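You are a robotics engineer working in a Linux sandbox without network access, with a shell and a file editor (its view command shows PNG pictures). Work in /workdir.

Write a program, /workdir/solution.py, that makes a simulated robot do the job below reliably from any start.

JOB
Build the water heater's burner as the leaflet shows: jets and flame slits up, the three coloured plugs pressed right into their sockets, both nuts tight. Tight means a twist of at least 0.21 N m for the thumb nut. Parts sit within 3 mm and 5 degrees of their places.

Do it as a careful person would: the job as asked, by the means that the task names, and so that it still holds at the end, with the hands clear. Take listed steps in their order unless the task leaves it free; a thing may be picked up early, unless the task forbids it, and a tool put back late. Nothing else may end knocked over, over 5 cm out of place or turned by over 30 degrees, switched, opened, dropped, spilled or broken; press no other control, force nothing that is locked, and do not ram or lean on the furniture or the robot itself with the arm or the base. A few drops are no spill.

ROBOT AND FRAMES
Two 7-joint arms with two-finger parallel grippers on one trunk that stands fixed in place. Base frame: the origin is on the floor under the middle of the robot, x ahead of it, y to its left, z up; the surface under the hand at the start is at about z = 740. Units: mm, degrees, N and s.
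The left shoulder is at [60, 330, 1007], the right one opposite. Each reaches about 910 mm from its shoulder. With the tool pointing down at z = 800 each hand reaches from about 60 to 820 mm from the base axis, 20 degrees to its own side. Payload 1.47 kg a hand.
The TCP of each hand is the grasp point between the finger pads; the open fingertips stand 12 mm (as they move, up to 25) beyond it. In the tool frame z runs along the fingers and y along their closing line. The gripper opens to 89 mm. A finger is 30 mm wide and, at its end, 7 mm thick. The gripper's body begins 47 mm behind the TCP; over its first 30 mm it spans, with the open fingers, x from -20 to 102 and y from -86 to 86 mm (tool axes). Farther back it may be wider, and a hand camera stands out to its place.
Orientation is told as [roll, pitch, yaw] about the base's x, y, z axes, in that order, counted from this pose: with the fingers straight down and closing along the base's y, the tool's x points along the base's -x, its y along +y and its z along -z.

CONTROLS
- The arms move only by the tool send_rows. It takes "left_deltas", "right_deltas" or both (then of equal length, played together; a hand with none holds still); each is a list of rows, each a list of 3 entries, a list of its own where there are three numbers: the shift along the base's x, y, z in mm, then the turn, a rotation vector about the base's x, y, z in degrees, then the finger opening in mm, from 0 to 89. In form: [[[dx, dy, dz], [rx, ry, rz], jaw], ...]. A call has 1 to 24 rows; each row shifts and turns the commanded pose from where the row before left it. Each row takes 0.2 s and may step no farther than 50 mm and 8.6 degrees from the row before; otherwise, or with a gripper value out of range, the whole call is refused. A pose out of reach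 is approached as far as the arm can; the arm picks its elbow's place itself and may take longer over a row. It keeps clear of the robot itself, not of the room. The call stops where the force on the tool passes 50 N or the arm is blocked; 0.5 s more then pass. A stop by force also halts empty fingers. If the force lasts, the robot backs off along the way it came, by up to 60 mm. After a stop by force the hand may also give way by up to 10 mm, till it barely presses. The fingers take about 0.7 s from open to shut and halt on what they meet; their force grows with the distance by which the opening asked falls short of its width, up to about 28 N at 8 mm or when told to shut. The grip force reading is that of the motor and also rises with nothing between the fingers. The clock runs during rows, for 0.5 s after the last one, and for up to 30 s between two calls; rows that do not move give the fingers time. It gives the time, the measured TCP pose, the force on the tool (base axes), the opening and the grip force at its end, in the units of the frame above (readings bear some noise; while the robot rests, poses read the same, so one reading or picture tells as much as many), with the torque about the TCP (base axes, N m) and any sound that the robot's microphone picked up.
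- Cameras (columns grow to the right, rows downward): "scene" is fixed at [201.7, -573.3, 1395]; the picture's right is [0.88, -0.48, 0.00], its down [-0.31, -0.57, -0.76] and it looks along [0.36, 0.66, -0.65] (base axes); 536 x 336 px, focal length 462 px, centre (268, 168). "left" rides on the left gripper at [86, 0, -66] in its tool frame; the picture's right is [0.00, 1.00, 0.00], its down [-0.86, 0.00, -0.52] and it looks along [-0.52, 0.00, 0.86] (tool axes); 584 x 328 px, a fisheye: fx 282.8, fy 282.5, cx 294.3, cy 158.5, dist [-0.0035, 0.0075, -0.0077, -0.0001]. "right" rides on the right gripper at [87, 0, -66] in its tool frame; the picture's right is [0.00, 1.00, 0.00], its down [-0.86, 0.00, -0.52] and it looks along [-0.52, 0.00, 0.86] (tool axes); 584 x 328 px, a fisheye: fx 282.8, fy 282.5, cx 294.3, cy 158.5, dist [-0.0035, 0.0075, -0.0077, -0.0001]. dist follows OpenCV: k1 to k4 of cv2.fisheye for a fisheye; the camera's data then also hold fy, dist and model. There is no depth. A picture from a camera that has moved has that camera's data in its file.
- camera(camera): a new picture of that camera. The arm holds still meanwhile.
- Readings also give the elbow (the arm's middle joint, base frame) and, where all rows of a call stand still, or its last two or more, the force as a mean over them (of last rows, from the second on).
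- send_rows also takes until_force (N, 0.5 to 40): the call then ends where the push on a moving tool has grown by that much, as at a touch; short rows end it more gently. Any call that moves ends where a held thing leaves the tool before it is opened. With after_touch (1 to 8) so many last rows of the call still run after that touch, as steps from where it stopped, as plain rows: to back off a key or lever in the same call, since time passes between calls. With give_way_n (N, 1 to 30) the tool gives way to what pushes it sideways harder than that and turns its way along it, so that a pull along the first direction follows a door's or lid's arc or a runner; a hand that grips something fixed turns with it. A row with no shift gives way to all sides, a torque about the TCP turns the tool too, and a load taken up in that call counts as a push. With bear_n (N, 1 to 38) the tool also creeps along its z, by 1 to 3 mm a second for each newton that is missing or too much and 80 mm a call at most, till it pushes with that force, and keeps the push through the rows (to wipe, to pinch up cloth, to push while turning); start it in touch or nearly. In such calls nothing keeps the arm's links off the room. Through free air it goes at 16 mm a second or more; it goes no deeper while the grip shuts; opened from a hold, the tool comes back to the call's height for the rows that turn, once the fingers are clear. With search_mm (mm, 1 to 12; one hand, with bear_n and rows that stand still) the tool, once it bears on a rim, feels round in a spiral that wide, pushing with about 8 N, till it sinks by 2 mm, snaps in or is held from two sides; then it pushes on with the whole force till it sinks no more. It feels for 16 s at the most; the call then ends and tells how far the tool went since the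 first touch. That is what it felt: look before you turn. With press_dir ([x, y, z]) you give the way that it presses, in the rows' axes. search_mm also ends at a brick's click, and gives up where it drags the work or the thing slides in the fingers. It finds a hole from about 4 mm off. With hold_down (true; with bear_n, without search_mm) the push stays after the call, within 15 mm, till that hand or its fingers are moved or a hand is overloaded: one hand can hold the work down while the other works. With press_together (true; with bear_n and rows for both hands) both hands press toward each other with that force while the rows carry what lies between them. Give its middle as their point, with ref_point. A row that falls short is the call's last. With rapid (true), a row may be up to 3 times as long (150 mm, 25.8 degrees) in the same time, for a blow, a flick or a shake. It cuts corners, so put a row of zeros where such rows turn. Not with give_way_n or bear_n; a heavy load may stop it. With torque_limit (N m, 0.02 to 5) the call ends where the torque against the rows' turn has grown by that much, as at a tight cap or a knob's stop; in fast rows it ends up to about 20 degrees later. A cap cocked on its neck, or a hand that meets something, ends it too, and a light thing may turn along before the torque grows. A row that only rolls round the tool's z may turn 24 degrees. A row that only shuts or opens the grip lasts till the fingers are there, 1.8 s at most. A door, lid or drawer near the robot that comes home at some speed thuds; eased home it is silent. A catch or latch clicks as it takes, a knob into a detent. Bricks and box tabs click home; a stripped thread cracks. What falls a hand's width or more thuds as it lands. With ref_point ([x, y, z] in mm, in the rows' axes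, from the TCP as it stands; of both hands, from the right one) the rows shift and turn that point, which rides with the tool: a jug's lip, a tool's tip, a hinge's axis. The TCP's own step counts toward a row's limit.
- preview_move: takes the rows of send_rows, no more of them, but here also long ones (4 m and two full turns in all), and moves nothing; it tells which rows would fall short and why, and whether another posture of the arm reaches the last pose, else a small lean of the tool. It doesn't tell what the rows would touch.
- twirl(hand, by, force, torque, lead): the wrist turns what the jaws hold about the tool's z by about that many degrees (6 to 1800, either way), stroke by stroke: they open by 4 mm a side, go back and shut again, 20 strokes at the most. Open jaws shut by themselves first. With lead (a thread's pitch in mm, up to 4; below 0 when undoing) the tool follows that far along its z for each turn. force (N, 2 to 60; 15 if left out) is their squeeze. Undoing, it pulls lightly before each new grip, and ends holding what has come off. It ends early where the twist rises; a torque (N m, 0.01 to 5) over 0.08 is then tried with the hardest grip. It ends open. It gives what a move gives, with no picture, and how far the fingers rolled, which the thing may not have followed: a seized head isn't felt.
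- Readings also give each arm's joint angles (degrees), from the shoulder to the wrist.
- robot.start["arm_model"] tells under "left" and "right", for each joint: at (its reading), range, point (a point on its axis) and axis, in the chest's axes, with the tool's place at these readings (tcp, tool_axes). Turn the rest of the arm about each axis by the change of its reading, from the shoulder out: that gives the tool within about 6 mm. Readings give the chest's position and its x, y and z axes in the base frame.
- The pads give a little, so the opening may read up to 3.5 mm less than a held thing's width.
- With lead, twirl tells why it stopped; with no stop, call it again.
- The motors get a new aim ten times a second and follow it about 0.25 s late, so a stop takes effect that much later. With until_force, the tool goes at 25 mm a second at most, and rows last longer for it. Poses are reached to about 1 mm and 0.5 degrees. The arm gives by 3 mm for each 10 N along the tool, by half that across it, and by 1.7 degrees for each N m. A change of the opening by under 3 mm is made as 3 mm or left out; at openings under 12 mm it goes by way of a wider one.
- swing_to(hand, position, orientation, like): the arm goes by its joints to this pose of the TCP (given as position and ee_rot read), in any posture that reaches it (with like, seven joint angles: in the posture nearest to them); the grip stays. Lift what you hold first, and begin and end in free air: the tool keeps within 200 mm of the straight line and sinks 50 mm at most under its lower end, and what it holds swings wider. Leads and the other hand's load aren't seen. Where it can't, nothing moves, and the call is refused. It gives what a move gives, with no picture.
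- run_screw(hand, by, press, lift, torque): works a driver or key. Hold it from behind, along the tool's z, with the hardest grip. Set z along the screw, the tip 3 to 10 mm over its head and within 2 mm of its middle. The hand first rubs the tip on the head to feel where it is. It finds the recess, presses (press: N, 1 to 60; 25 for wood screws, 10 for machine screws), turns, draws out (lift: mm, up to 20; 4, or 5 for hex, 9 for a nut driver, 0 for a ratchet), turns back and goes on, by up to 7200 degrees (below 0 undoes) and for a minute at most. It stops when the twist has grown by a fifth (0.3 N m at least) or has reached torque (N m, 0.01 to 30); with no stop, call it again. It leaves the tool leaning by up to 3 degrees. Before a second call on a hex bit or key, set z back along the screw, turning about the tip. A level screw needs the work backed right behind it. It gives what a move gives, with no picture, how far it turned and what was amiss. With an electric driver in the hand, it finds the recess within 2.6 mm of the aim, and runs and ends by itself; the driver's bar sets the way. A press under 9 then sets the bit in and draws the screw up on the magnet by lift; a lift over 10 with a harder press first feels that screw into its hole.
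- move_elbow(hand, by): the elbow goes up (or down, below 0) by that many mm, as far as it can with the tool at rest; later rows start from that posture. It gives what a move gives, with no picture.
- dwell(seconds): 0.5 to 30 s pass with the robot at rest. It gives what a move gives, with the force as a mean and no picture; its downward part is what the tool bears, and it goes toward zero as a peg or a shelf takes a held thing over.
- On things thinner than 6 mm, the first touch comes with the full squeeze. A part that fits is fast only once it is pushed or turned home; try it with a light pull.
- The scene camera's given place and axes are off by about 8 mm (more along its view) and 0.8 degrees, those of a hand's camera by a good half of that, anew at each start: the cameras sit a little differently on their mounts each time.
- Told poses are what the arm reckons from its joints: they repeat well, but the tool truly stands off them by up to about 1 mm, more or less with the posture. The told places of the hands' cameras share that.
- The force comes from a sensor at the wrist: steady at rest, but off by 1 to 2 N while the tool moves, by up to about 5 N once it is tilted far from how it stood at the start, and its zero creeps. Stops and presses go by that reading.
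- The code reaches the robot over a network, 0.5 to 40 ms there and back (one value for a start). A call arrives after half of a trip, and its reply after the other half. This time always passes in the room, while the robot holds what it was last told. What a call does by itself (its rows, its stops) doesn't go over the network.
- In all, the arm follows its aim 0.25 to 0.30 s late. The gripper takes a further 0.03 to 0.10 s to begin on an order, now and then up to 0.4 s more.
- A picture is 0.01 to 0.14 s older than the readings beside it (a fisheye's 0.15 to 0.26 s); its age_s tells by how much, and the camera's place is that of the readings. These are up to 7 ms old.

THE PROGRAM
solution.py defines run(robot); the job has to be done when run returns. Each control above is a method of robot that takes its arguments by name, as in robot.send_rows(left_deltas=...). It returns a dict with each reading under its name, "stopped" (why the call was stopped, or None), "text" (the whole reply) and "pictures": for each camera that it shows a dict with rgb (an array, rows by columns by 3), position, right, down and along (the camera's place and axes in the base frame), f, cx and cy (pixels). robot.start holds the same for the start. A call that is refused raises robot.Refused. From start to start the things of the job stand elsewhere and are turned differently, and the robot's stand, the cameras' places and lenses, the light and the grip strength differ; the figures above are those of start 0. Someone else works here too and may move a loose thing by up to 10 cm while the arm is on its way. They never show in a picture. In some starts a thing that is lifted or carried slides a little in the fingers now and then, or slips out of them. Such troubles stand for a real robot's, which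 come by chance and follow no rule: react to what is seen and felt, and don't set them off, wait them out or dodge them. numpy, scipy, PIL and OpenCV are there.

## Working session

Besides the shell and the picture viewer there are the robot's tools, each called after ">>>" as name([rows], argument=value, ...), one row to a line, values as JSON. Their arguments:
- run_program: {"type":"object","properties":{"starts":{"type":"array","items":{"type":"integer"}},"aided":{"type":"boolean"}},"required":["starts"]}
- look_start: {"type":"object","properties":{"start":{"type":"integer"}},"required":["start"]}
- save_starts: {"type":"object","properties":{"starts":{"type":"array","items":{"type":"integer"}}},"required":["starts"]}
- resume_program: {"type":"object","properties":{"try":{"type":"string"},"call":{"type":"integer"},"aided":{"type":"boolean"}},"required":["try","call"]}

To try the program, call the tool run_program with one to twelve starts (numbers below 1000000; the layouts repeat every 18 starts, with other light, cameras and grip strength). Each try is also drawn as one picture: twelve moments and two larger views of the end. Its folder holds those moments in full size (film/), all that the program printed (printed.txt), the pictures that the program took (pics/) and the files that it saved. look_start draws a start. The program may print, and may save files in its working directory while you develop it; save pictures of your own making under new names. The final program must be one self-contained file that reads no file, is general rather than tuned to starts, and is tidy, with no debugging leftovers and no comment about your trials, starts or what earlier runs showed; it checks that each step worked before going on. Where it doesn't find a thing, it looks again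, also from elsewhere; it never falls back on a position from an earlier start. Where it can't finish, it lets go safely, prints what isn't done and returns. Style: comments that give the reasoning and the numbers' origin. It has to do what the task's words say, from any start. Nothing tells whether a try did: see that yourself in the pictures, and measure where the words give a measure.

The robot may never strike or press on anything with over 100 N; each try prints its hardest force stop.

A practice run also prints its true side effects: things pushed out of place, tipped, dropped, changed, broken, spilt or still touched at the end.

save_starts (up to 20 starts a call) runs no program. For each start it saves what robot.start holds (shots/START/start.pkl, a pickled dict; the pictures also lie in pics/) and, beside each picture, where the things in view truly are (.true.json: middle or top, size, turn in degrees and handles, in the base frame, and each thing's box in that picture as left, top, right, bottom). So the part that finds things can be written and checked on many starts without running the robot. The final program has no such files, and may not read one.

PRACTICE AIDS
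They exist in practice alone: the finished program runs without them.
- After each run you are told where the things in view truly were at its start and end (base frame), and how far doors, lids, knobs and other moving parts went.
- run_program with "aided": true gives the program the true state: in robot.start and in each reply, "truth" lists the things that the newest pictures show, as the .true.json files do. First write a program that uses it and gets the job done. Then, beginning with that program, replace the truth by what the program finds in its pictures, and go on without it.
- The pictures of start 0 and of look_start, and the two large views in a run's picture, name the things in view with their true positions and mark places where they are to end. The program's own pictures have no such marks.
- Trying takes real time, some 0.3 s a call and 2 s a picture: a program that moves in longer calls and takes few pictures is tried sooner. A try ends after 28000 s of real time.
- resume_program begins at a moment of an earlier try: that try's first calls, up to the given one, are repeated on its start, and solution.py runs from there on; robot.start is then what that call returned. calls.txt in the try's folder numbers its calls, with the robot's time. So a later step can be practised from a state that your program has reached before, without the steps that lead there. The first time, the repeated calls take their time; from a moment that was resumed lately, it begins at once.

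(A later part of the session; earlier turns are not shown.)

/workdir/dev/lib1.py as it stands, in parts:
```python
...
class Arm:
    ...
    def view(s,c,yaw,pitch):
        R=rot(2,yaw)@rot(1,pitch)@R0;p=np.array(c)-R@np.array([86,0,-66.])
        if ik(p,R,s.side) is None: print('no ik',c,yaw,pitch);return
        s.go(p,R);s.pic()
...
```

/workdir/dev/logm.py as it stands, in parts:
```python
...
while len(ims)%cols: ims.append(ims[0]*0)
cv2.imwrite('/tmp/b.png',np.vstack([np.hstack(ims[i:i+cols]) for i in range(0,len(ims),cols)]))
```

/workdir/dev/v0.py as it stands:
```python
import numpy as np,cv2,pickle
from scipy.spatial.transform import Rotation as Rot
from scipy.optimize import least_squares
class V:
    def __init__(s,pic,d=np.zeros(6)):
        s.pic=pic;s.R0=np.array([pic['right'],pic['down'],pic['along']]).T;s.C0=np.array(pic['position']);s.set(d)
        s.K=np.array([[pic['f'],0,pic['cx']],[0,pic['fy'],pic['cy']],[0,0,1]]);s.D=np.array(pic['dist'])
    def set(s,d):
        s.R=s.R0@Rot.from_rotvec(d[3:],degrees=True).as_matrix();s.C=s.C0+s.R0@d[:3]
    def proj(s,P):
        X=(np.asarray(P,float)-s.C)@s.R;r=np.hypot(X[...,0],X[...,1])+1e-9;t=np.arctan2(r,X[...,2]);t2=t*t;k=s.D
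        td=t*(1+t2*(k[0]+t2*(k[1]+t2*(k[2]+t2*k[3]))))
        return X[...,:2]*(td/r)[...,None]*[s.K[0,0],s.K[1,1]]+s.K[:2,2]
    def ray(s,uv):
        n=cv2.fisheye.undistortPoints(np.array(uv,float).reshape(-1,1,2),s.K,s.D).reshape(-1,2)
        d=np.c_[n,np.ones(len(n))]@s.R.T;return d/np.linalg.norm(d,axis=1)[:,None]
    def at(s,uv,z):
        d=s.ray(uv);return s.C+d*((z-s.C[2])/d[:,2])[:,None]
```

View /tmp/a.png

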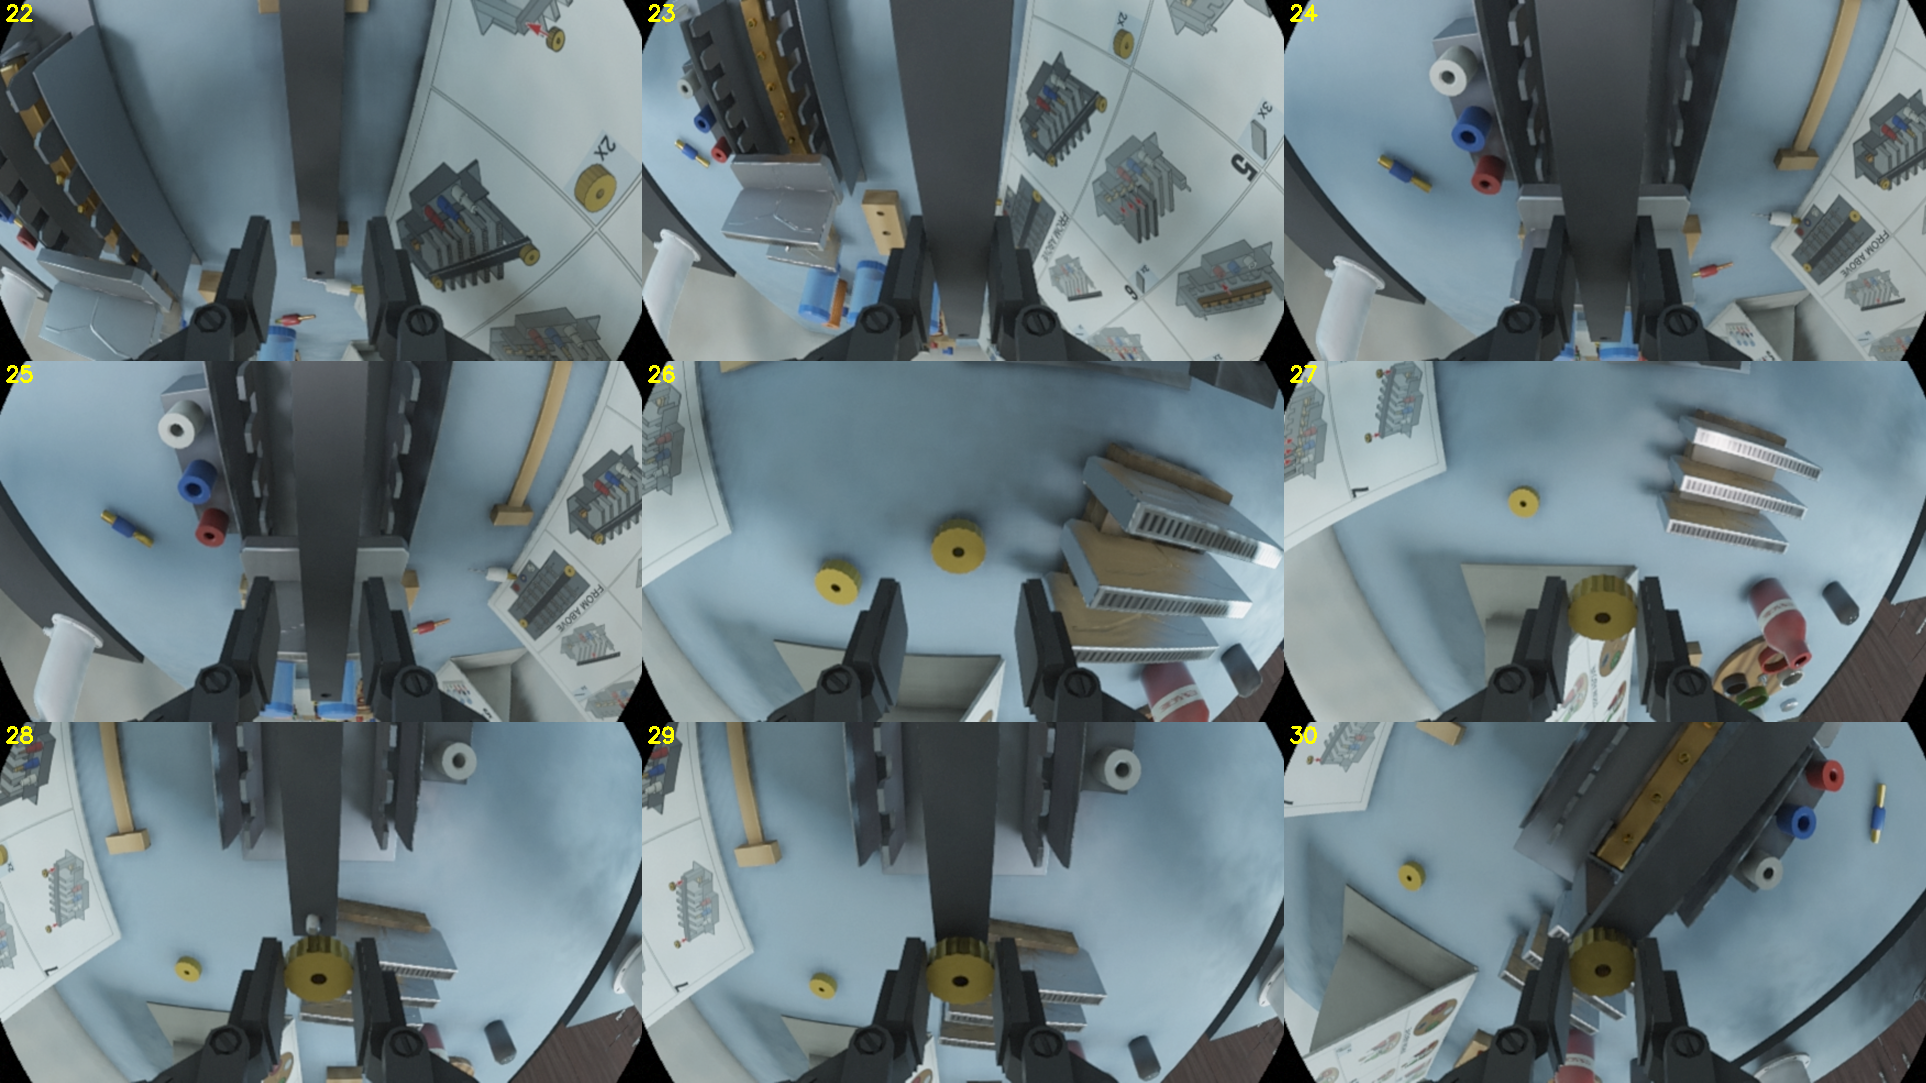

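```bash
cd /workdir; cat > /tmp/t.py <<'E'
import sys;sys.path.insert(0,'/workdir/dev')
from v0 import *
L=pickle.load(open('/workdir/runs/007_start5/log.pkl','rb'))
ims=[]
for i,ax,depth,rng,sc in ((0,1,0,(-130,130,-300,40),2),(2,0,0,(-130,130,-300,40),2),(4,1,0,(-130,130,-300,40),2),(5,1,15,(-85,85,-85,35),3),(7,0,0,(-125,135,-85,35),3)):
    p,R,w=L[i]['other'];v=V(L[i]['pic'])
    a,z=np.meshgrid(np.arange(rng[0],rng[1],1/sc),np.arange(rng[2],rng[3],1/sc))
    P=np.zeros(a.shape+(3,));P[...,ax]=a;P[...,2]=z;P[...,1-ax]=depth
    uv=v.proj(P@R.T+p).astype(np.float32)
    im=cv2.remap(L[i]['pic']['rgb'][:,:,::-1],uv[...,0],uv[...,1],cv2.INTER_CUBIC);im=(255*(im/255.)**0.6).astype(np.uint8)
    for g in range(-300,300,20):
        x=int((g-rng[0])*sc);y=int((g-rng[2])*sc)
        if 0<=x<im.shape[1]: im[::3,x]=(0,255,255);cv2.putText(im,str(g),(x,10),0,.35,(0,0,255))
        if 0<=y<im.shape[0]: im[y,::3]=(0,255,255);cv2.putText(im,str(g),(0,y),0,.35,(0,0,255))
    ims.append(im)
top=np.hstack(ims[:3]);bot=np.hstack(ims[3:]);bot=np.pad(bot,((0,0),(0,top.shape[1]-bot.shape[1]),(0,0)))
cv2.imwrite('/tmp/a.png',np.vstack([top,bot]))
im=np.hstack([cv2.resize(L[i]['pic']['rgb'][::-1,::-1,::-1][:,110:470],None,fx=2.6,fy=2.6,interpolation=cv2.INTER_CUBIC) for i in (8,10)])
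cv2.imwrite('/tmp/b.png',im)
E
python3 /tmp/t.py
```

```text
(no output)
```

View /tmp/a.png

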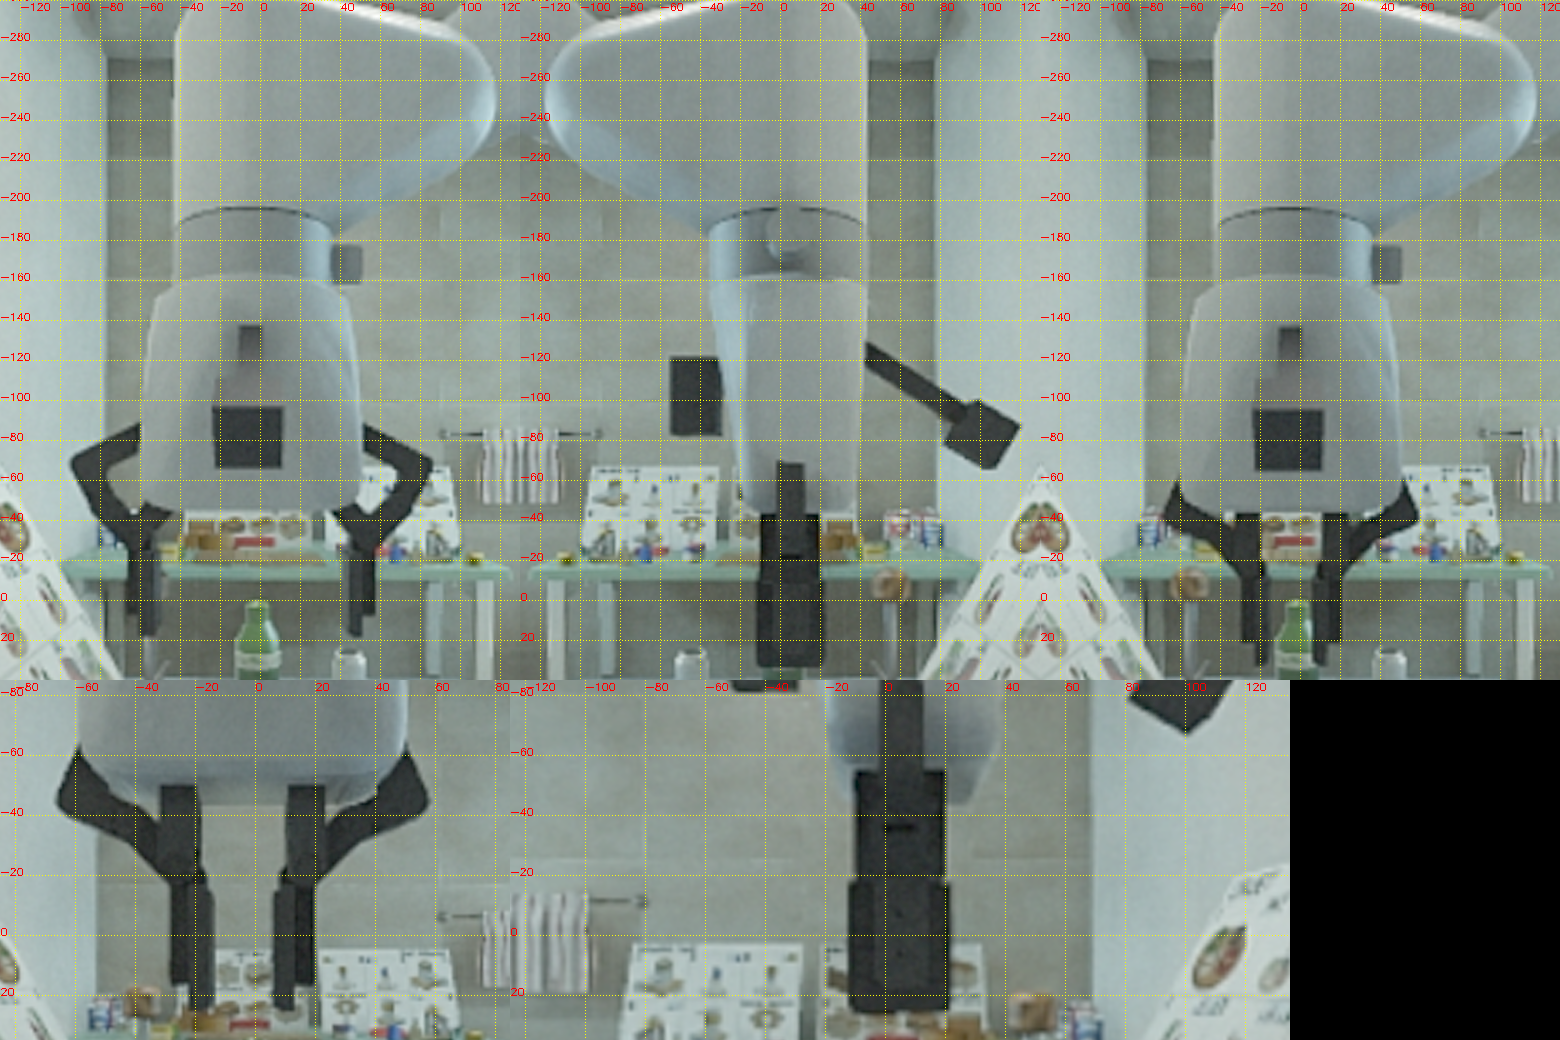

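View /tmp/b.png

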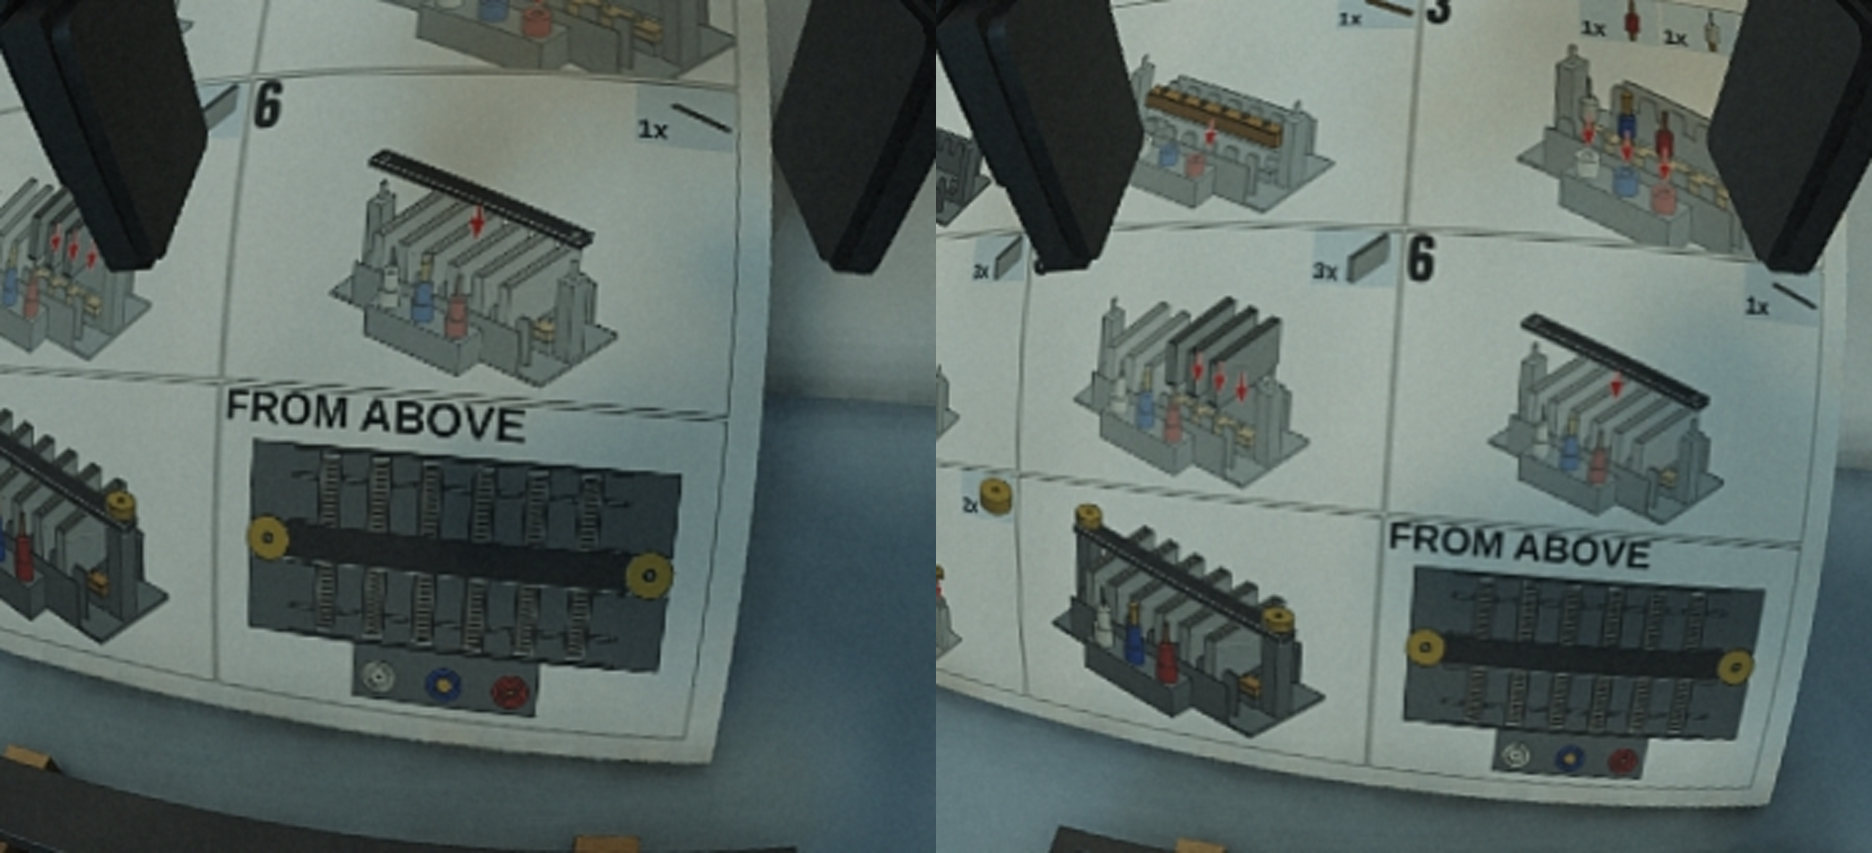

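```bash
mkdir -p /workdir/src; cd /workdir/src; cat > a_geom.py <<'E'
import itertools

import cv2
import numpy as np
from scipy.optimize import least_squares
from scipy.spatial import ConvexHull
from scipy.spatial.transform import Rotation

# ---------------------------------------------------------------------------------------------
# Poses. A pose is a 4 x 4 matrix; lengths are in mm, angles in degrees.
# ---------------------------------------------------------------------------------------------

TABLE = 740.0  # height of the work top, from the task
DOWN = np.diag([-1.0, 1.0, -1.0, 1.0])  # the tool at zero roll, pitch and yaw


def turn(axis, angle):
    """The pose (or stack of poses) of a turn about x, y or z (0, 1, 2)."""
    angle = np.radians(angle)
    i, j = (axis + 1) % 3, (axis + 2) % 3
    pose = np.tile(np.eye(4), np.shape(angle) + (1, 1))
    pose[..., i, i] = pose[..., j, j] = np.cos(angle)
    pose[..., j, i], pose[..., i, j] = np.sin(angle), -np.sin(angle)
    return pose


def shift(x=0.0, y=0.0, z=0.0):
    pose = np.eye(4)
    pose[:3, 3] = x, y, z
    return pose


def nudge(six):
    """The pose of a shift and a rotation vector."""
    pose = shift(*six[:3])
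    pose[:3, :3] = Rotation.from_rotvec(six[3:], degrees=True).as_matrix()
    return pose


def rotvec(pose):
    return Rotation.from_matrix(pose[:3, :3]).as_rotvec(degrees=True)


def inv(pose):
    return np.linalg.inv(pose)


def apply(pose, points):
    return np.asarray(points, float) @ pose[:3, :3].T + pose[:3, 3]


def norm(vectors):
    return np.linalg.norm(vectors, axis=-1)


def heading(vector):
    return np.degrees(np.arctan2(vector[1], vector[0]))


def gap(a, b):
    """Distance and angle between two poses."""
    return norm(a[:3, 3] - b[:3, 3]), norm(rotvec(inv(a) @ b))


# ---------------------------------------------------------------------------------------------
# Shapes: unions of convex solids, with sample points along their edges.
# ---------------------------------------------------------------------------------------------


def box(xs, ys, zs):
    return np.array(list(itertools.product(xs, ys, zs)), float)


def circle(x, y, z, radius, sides=20):
    a = np.arange(sides) * 2 * np.pi / sides
    return np.c_[x + radius * np.cos(a), y + radius * np.sin(a), np.full(sides, z)]


def rod(x, y, z0, z1, r0, r1=None):
    """An upright cylinder or cone."""
    return np.r_[circle(x, y, z0, r0), circle(x, y, z1, r1 or r0)]


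class Shape:
    """Solids are corner lists; marks are closed outlines on faces that look up (holes)."""

    def __init__(self, solids, marks=(), step=3.0):
        self.solids = solids
        planes, edges = [], []
        for index, corners in enumerate(solids):
            hull = ConvexHull(corners)
            planes.append(np.unique(hull.equations.round(5) + 0.0, axis=0))
            for face, others in enumerate(hull.neighbors):
                for k, other in enumerate(others):
                    n1, n2 = hull.equations[[face, other], :3]
                    if face < other and n1 @ n2 < 0.999:
                        a, b = corners[np.delete(hull.simplices[face], k)]
                        edges.append((a, b, n1, n2, n1 @ n2 < 0.8, index))
        up = np.array([0.0, 0.0, 1.0])
        for outline in marks:
            edges += [(a, b, up, up, True, -1) for a, b in zip(outline, np.roll(outline, 1, 0))]
        self.planes = np.concatenate(planes)
        self.first = np.cumsum([0] + [len(p) for p in planes[:-1]])
        rows = []
        for a, b, n1, n2, sharp, index in edges:
            count = max(1, round(norm(b - a) / step))
            rows += [np.r_[a + (b - a) * (i + 0.5) / count, (b - a) / norm(b - a), n1, n2, sharp, index]
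                     for i in range(count)]
        rows = np.array(rows)
        # Where two solids join there is no edge to be seen.
        depth = np.maximum.reduceat(rows[:, :3] @ self.planes[:, :3].T + self.planes[:, 3], self.first, 1)
        rows = rows[((depth < 0.05).sum(1) < 2) | (rows[:, 13] < 0)]
        self.points, self.tangents, self.n1, self.n2 = (rows[:, i:i + 3] for i in (0, 3, 6, 9))
        self.sharp, self.solid = rows[:, 12] > 0, rows[:, 13].astype(int)
        self.corners = np.concatenate(solids)

    def hides(self, points, eye):
        """Which of the points the shape hides from the eye (all in the shape's own axes)."""
        height = points @ self.planes[:, :3].T + self.planes[:, 3]
        rate = (eye - points) @ self.planes[:, :3].T + 1e-9
        at = -height / rate
        enter = np.maximum.reduceat(np.where(rate < 0, at, 0), self.first, 1)
        leave = np.minimum.reduceat(np.where(rate > 0, at, 1), self.first, 1)
        return (np.maximum(enter, 0) < np.minimum(leave, 1)).any(1)

    def shown(self, eye):
        """Indices of the edge samples that the eye sees: outlines and sharp creases."""
        one = np.sum((eye - self.points) * self.n1, 1) > 0
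        two = np.sum((eye - self.points) * self.n2, 1) > 0
        seen = np.flatnonzero((one != two) | (one & two & self.sharp))
        lifted = self.points[seen] + 0.2 * (self.n1[seen] + self.n2[seen])
        return seen[~self.hides(lifted, eye)]
E
cat > c_view.py <<'E'


# ---------------------------------------------------------------------------------------------
# Pictures, and fitting shapes to their edges.
# ---------------------------------------------------------------------------------------------


def sample(image, pixels):
    """Bilinear look-up for a 2-D array of pixel places."""
    pixels = pixels.astype(np.float32)
    return cv2.remap(image, pixels[..., 0], pixels[..., 1], cv2.INTER_LINEAR)


class View:
    """A picture of a hand camera. `mount` is that camera's correction, shared by its pictures."""

    def __init__(self, picture, mount, tool, opening):
        self.mount, self.tool, self.opening = mount, tool, opening
        self.told = np.eye(4)
        self.told[:3] = np.array([picture[k] for k in ("right", "down", "along", "position")]).T
        self.focal = np.array([picture["f"], picture["fy"]])
        self.centre = np.array([picture["cx"], picture["cy"]])
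        self.dist = np.asarray(picture["dist"], float)
        self.rgb = picture["rgb"]
        self.size = np.array(self.rgb.shape[1::-1])
        # The square root evens out the contrast between the dark frame and the light parts.
        self.tone = cv2.GaussianBlur(np.sqrt(self.rgb.astype(np.float32) / 255), (0, 0), 0.6)
        self.things = []

    @property
    def pose(self):
        return self.told @ nudge(self.mount)

    def lens(self, local):
        """Pixels of points given in the camera's axes (OpenCV's fisheye model)."""
        radius = np.hypot(local[..., 0], local[..., 1]) + 1e-9
        angle = np.arctan2(radius, local[..., 2])
        bent = angle * np.polyval(np.r_[self.dist[::-1], 1], np.minimum(angle, 1.3) ** 2)
        return local[..., :2] * (bent / radius)[..., None] * self.focal + self.centre

    def project(self, points):
        return self.lens(apply(inv(self.pose), points))

    def covers(self, pixels, margin=3):
        """Which pixels lie in the picture and inside the lens's image circle."""
        inside = ((pixels >= margin) & (pixels < self.size - 1 - margin)).all(-1)
        return inside & (norm((pixels - self.centre) / self.focal) < 1.0)


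class Edges:
    """The edges of a shape that one view should show, and where it really shows them."""

    def __init__(self, view, shape, pose, blockers, reach):
        self.view = view
        eye = view.pose[:3, 3]
        index = shape.shown(apply(inv(pose), eye))
        index = index[view.covers(view.project(apply(pose, shape.points[index])))]
        for other, place in blockers:
            back = inv(place)
            index = index[~other.hides(apply(back @ pose, shape.points[index]), apply(back, eye))]
        self.points, self.solid = shape.points[index], shape.solid[index]
        self.pixels = view.project(apply(pose, self.points))
        along = view.project(apply(pose, self.points + shape.tangents[index])) - self.pixels
        # Edges that are seen end-on count for little.
        self.weight = np.minimum(norm(along), 1.0)
        along /= norm(along)[:, None] + 1e-9
        self.normals = along[:, ::-1] * [1, -1]
        self.offsets = np.arange(-reach, reach + 0.1, 0.5)
        self.strength = np.zeros((0, len(self.offsets)))
        if len(index):
            steps = np.arange(-reach - 0.5, reach + 0.6, 0.5)[:, None]
            line = self.pixels[:, None] + steps * self.normals[:, None]
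            tone = sum(sample(view.tone, line + k * along[:, None]) for k in (-1.2, 0, 1.2)) / 3
            self.strength = norm(tone[:, 2:] - tone[:, :-2])

    def moved(self, pose):
        """How far each sample moves across its edge if the shape stands at this pose."""
        return np.sum((self.view.project(apply(pose, self.points)) - self.pixels) * self.normals, 1)

    def nearest(self, width):
        """Offset and trust of the best edge in the picture near each sample."""
        s = self.strength
        left, mid, right = s[:, :-2], s[:, 1:-1], s[:, 2:]
        trust = mid ** 2 / (mid ** 2 + EDGE ** 2) * ((mid >= left) & (mid > right))
        best = np.argmax(trust * np.exp(-0.5 * (self.offsets[1:-1] / width) ** 2), 1)
        at = np.arange(len(s)), best
        fine = 0.25 * (right[at] - left[at]) / (2 * mid[at] - left[at] - right[at] + 1e-9)
        return self.offsets[1:-1][best] + np.clip(fine, -0.25, 0.25), trust[at] * self.weight


EDGE = 0.025  # a step in tone per pixel that is about three times the cameras' grain
E
cd ../dev; cat > meas.py <<'E'
import sys,pickle
exec(open('/workdir/src/a_geom.py').read()+open('/workdir/src/c_view.py').read())
def tip(w): return 25.3-55+np.sqrt(55**2-((w-19)/2)**2)
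def fingers(w,g=1.5):
    t=tip(w);h=w/2;S=[]
    for s in(-1,1):
        S+=[box((-15-g,15+g),(s*(h-g),s*(h+7+g)),(t-45,t+g)),box((-15-g,15+g),(s*(h+3),s*(h+14+g)),(t-75,t-8+g)),
            np.r_[box((-15,15),(s*h,s*(h+18)),(t-40,)),box((-15,15),(s*h,s*(h+52)),(t-75,))]]
    return Shape(S,step=30)
def load(run,mounts=None):
    L=pickle.load(open(f'/workdir/runs/{run}/log.pkl','rb'));m=mounts or {'left':np.zeros(6),'right':np.zeros(6)};out=[]
    for l in L:
        T=np.eye(4);T[:3,:3]=l['R'];T[:3,3]=l['p']
        v=View(l['pic'],m[l['arm']],T,l['w']);v.things=[(fingers(l['w']),T)];out.append(v)
    return out,m
def draw(v,items,sc=3,crop=None):
    im=cv2.resize((255*(v.rgb[:,:,::-1]/255.)**.7).astype(np.uint8),None,fx=sc,fy=sc,interpolation=cv2.INTER_CUBIC)
    for sh,T in items:
        e=Edges(v,sh,T,v.things,2)
        for p in e.pixels: cv2.circle(im,tuple(int(round(c)) for c in ((p+.5)*sc-.5)*16),10,(0,255,255),-1,cv2.LINE_AA,4)
    if crop: im=im[crop[1]*sc:crop[3]*sc,crop[0]*sc:crop[2]*sc]
    return im
def fit_params(build,P,views,pose,free=(0,1,5),mount=None,widths=(3,2,1.5,1,1,.8,.8),fixed=()):
    names=[k for k in P if k not in fixed]
    for w in widths:
        sh=build(P);Es=[Edges(v,sh,pose,v.things,max(3,int(2.5*w))) for v in views];Es=[e for e in Es if len(e.points)]
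        # finite differences by re-building with the same sampling
        Js=[[] for e in Es]
        from scipy.spatial import cKDTree
        for k in names:
            Q=dict(P);Q[k]+=0.02;s2=build(Q);tr=cKDTree(s2.points)
            for e,J in zip(Es,Js):
                d,i=tr.query(e.points);p2=np.where((d<0.1)[:,None],s2.points[i],e.points)
                J.append(np.sum((e.view.project(apply(pose,p2))-e.pixels)*e.normals,1)/0.02)
        for k in free:
            for e,J in zip(Es,Js): J.append(e.moved(pose@nudge(np.eye(6)[k]*.01))/.01)
        if mount is not None:
            for k in range(6):
                mount[k]+=.01
                for e,J in zip(Es,Js): J.append(e.moved(pose)/.01)
                mount[k]-=.01
        J=np.concatenate([np.array(j).T for j in Js]);r,t=map(np.concatenate,zip(*[e.nearest(w) for e in Es]))
        x=np.zeros(J.shape[1])
        for it in range(8):
            W=t/(1+((r-J@x)/(0.5*w))**2);H=J.T@(J*W[:,None])+1.0*np.eye(len(x));x=np.linalg.solve(H,J.T@(W*r))
        for k,d in zip(names,x): P[k]+=d
        d=np.zeros(6);d[list(free)]=x[len(names):len(names)+len(free)];pose=pose@nudge(d)
        if mount is not None: mount+=x[-6:]
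    print({k:round(float(v),2) for k,v in P.items()},'pose',pose[:3,3].round(2),round(heading(pose[:3,0]),2),'mount',None if mount is None else mount.round(2),'med res',np.median(abs(r[t>.5])).round(2))
    return pose
E
cat > /tmp/t.py <<'E'
exec(open('/workdir/dev/meas.py').read())
V,m=load('005_start12');m['right'][:]=[1.82,-.12,1.5,.35,.14,.17]
P=dict(bx=125,by=57,bz=3,wx=98.5,wi=56,wo=58,wz=49.5,cx=98.5,ci=38,co=41.5,cz=49.3,sz=33,sw=6.5,ch=2.5,cv=4,pi=105,po=121,py=11,pz=88.3,sx=113,sr=3,st=107,kx=56,ky=95,kz=35.3,oy=79.5,ox=40,orr=10,oz=52.6,h0=3.8,h1=4.8,h2=3.8,ri=10,ro=13,rx=72,rz=12,ei=96,eo=99,ez=14)
def build(P):
    g=type('o',(),P);S=[box((-g.bx,g.bx),(-g.by,g.by),(0,g.bz)),box((-g.kx,g.kx),(-g.ky,-g.wi),(0,g.kz))]
    for s in (-1,1):
        S+=[box((-g.wx,g.wx),(s*g.wi,s*g.wo),(0,g.wz)),box((-g.cx,g.cx),(s*g.ci,s*g.co),(0,g.sz)),box((s*g.pi,s*g.po),(-g.py,g.py),(0,g.pz)),rod(s*g.sx,0,80,g.st,g.sr),box((s*g.ei,s*g.eo),(-g.ro,g.ro),(0,g.ez))]
        S+=[box((s*g.rx,s*g.eo),(t*g.ri,t*g.ro),(0,g.rz)) for t in(-1,1)]
        for x in range(-90,91,30):
            a,b=x-15+g.sw,x+15-g.sw;a2,b2=a+g.ch,b-g.ch
            if x==-90:a=a2=-g.cx
            if x==90:b=b2=g.cx
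            S.append(np.r_[box((a,b),(s*g.ci,s*g.co),(10,g.cz-g.cv)),box((a2,b2),(s*g.ci,s*g.co),(g.cz,))])
    S+=[rod(x*g.ox,-g.oy,30,g.oz,g.orr) for x in(-1,0,1)]
    return Shape(S,[circle(x*g.ox,-g.oy,g.oz,r) for x,r in((-1,g.h0),(0,g.h1),(1,g.h2))],step=2.87)
pose=fit_params(build,P,V[10:23],shift(574,50,740)@turn(2,-90),mount=m['right'])
sh=build(P);cv2.imwrite('/tmp/b.png',np.vstack([draw(V[18],[(sh,pose)],4,(130,40,580,290)),draw(V[15],[(sh,pose)],4,(70,20,520,270))]))
E
time python3 /tmp/t.py
```

```text
{'bx': 125.06, 'by': 58.61, 'bz': 3.08, 'wx': 98.26, 'wi': 57.14, 'wo': 57.16, 'wz': 47.85, 'cx': 97.64, 'ci': 38.43, 'co': 41.69, 'cz': 52.0, 'sz': 31.82, 'sw': 6.38, 'ch': 2.81, 'cv': 5.21, 'pi': 105.33, 'po': 120.93, 'py': 11.5, 'pz': 86.45, 'sx': 112.59, 'sr': 3.06, 'st': 106.08, 'kx': 55.6, 'ky': 93.91, 'kz': 34.53, 'oy': 78.93, 'ox': 39.98, 'orr': 10.66, 'oz': 51.7, 'h0': 3.77, 'h1': 4.97, 'h2': 3.41, 'ri': 9.27, 'ro': 12.47, 'rx': 72.02, 'rz': 12.41, 'ei': 97.49, 'eo': 97.5, 'ez': 15.46} pose [573.97  50.14 740.  ] -89.99 mount [ 2.81 -1.08  4.59  0.19 -0.03  0.27] med res 0.33
real	0m40.352s
user	1m9.518s
sys	0m1.395s
```

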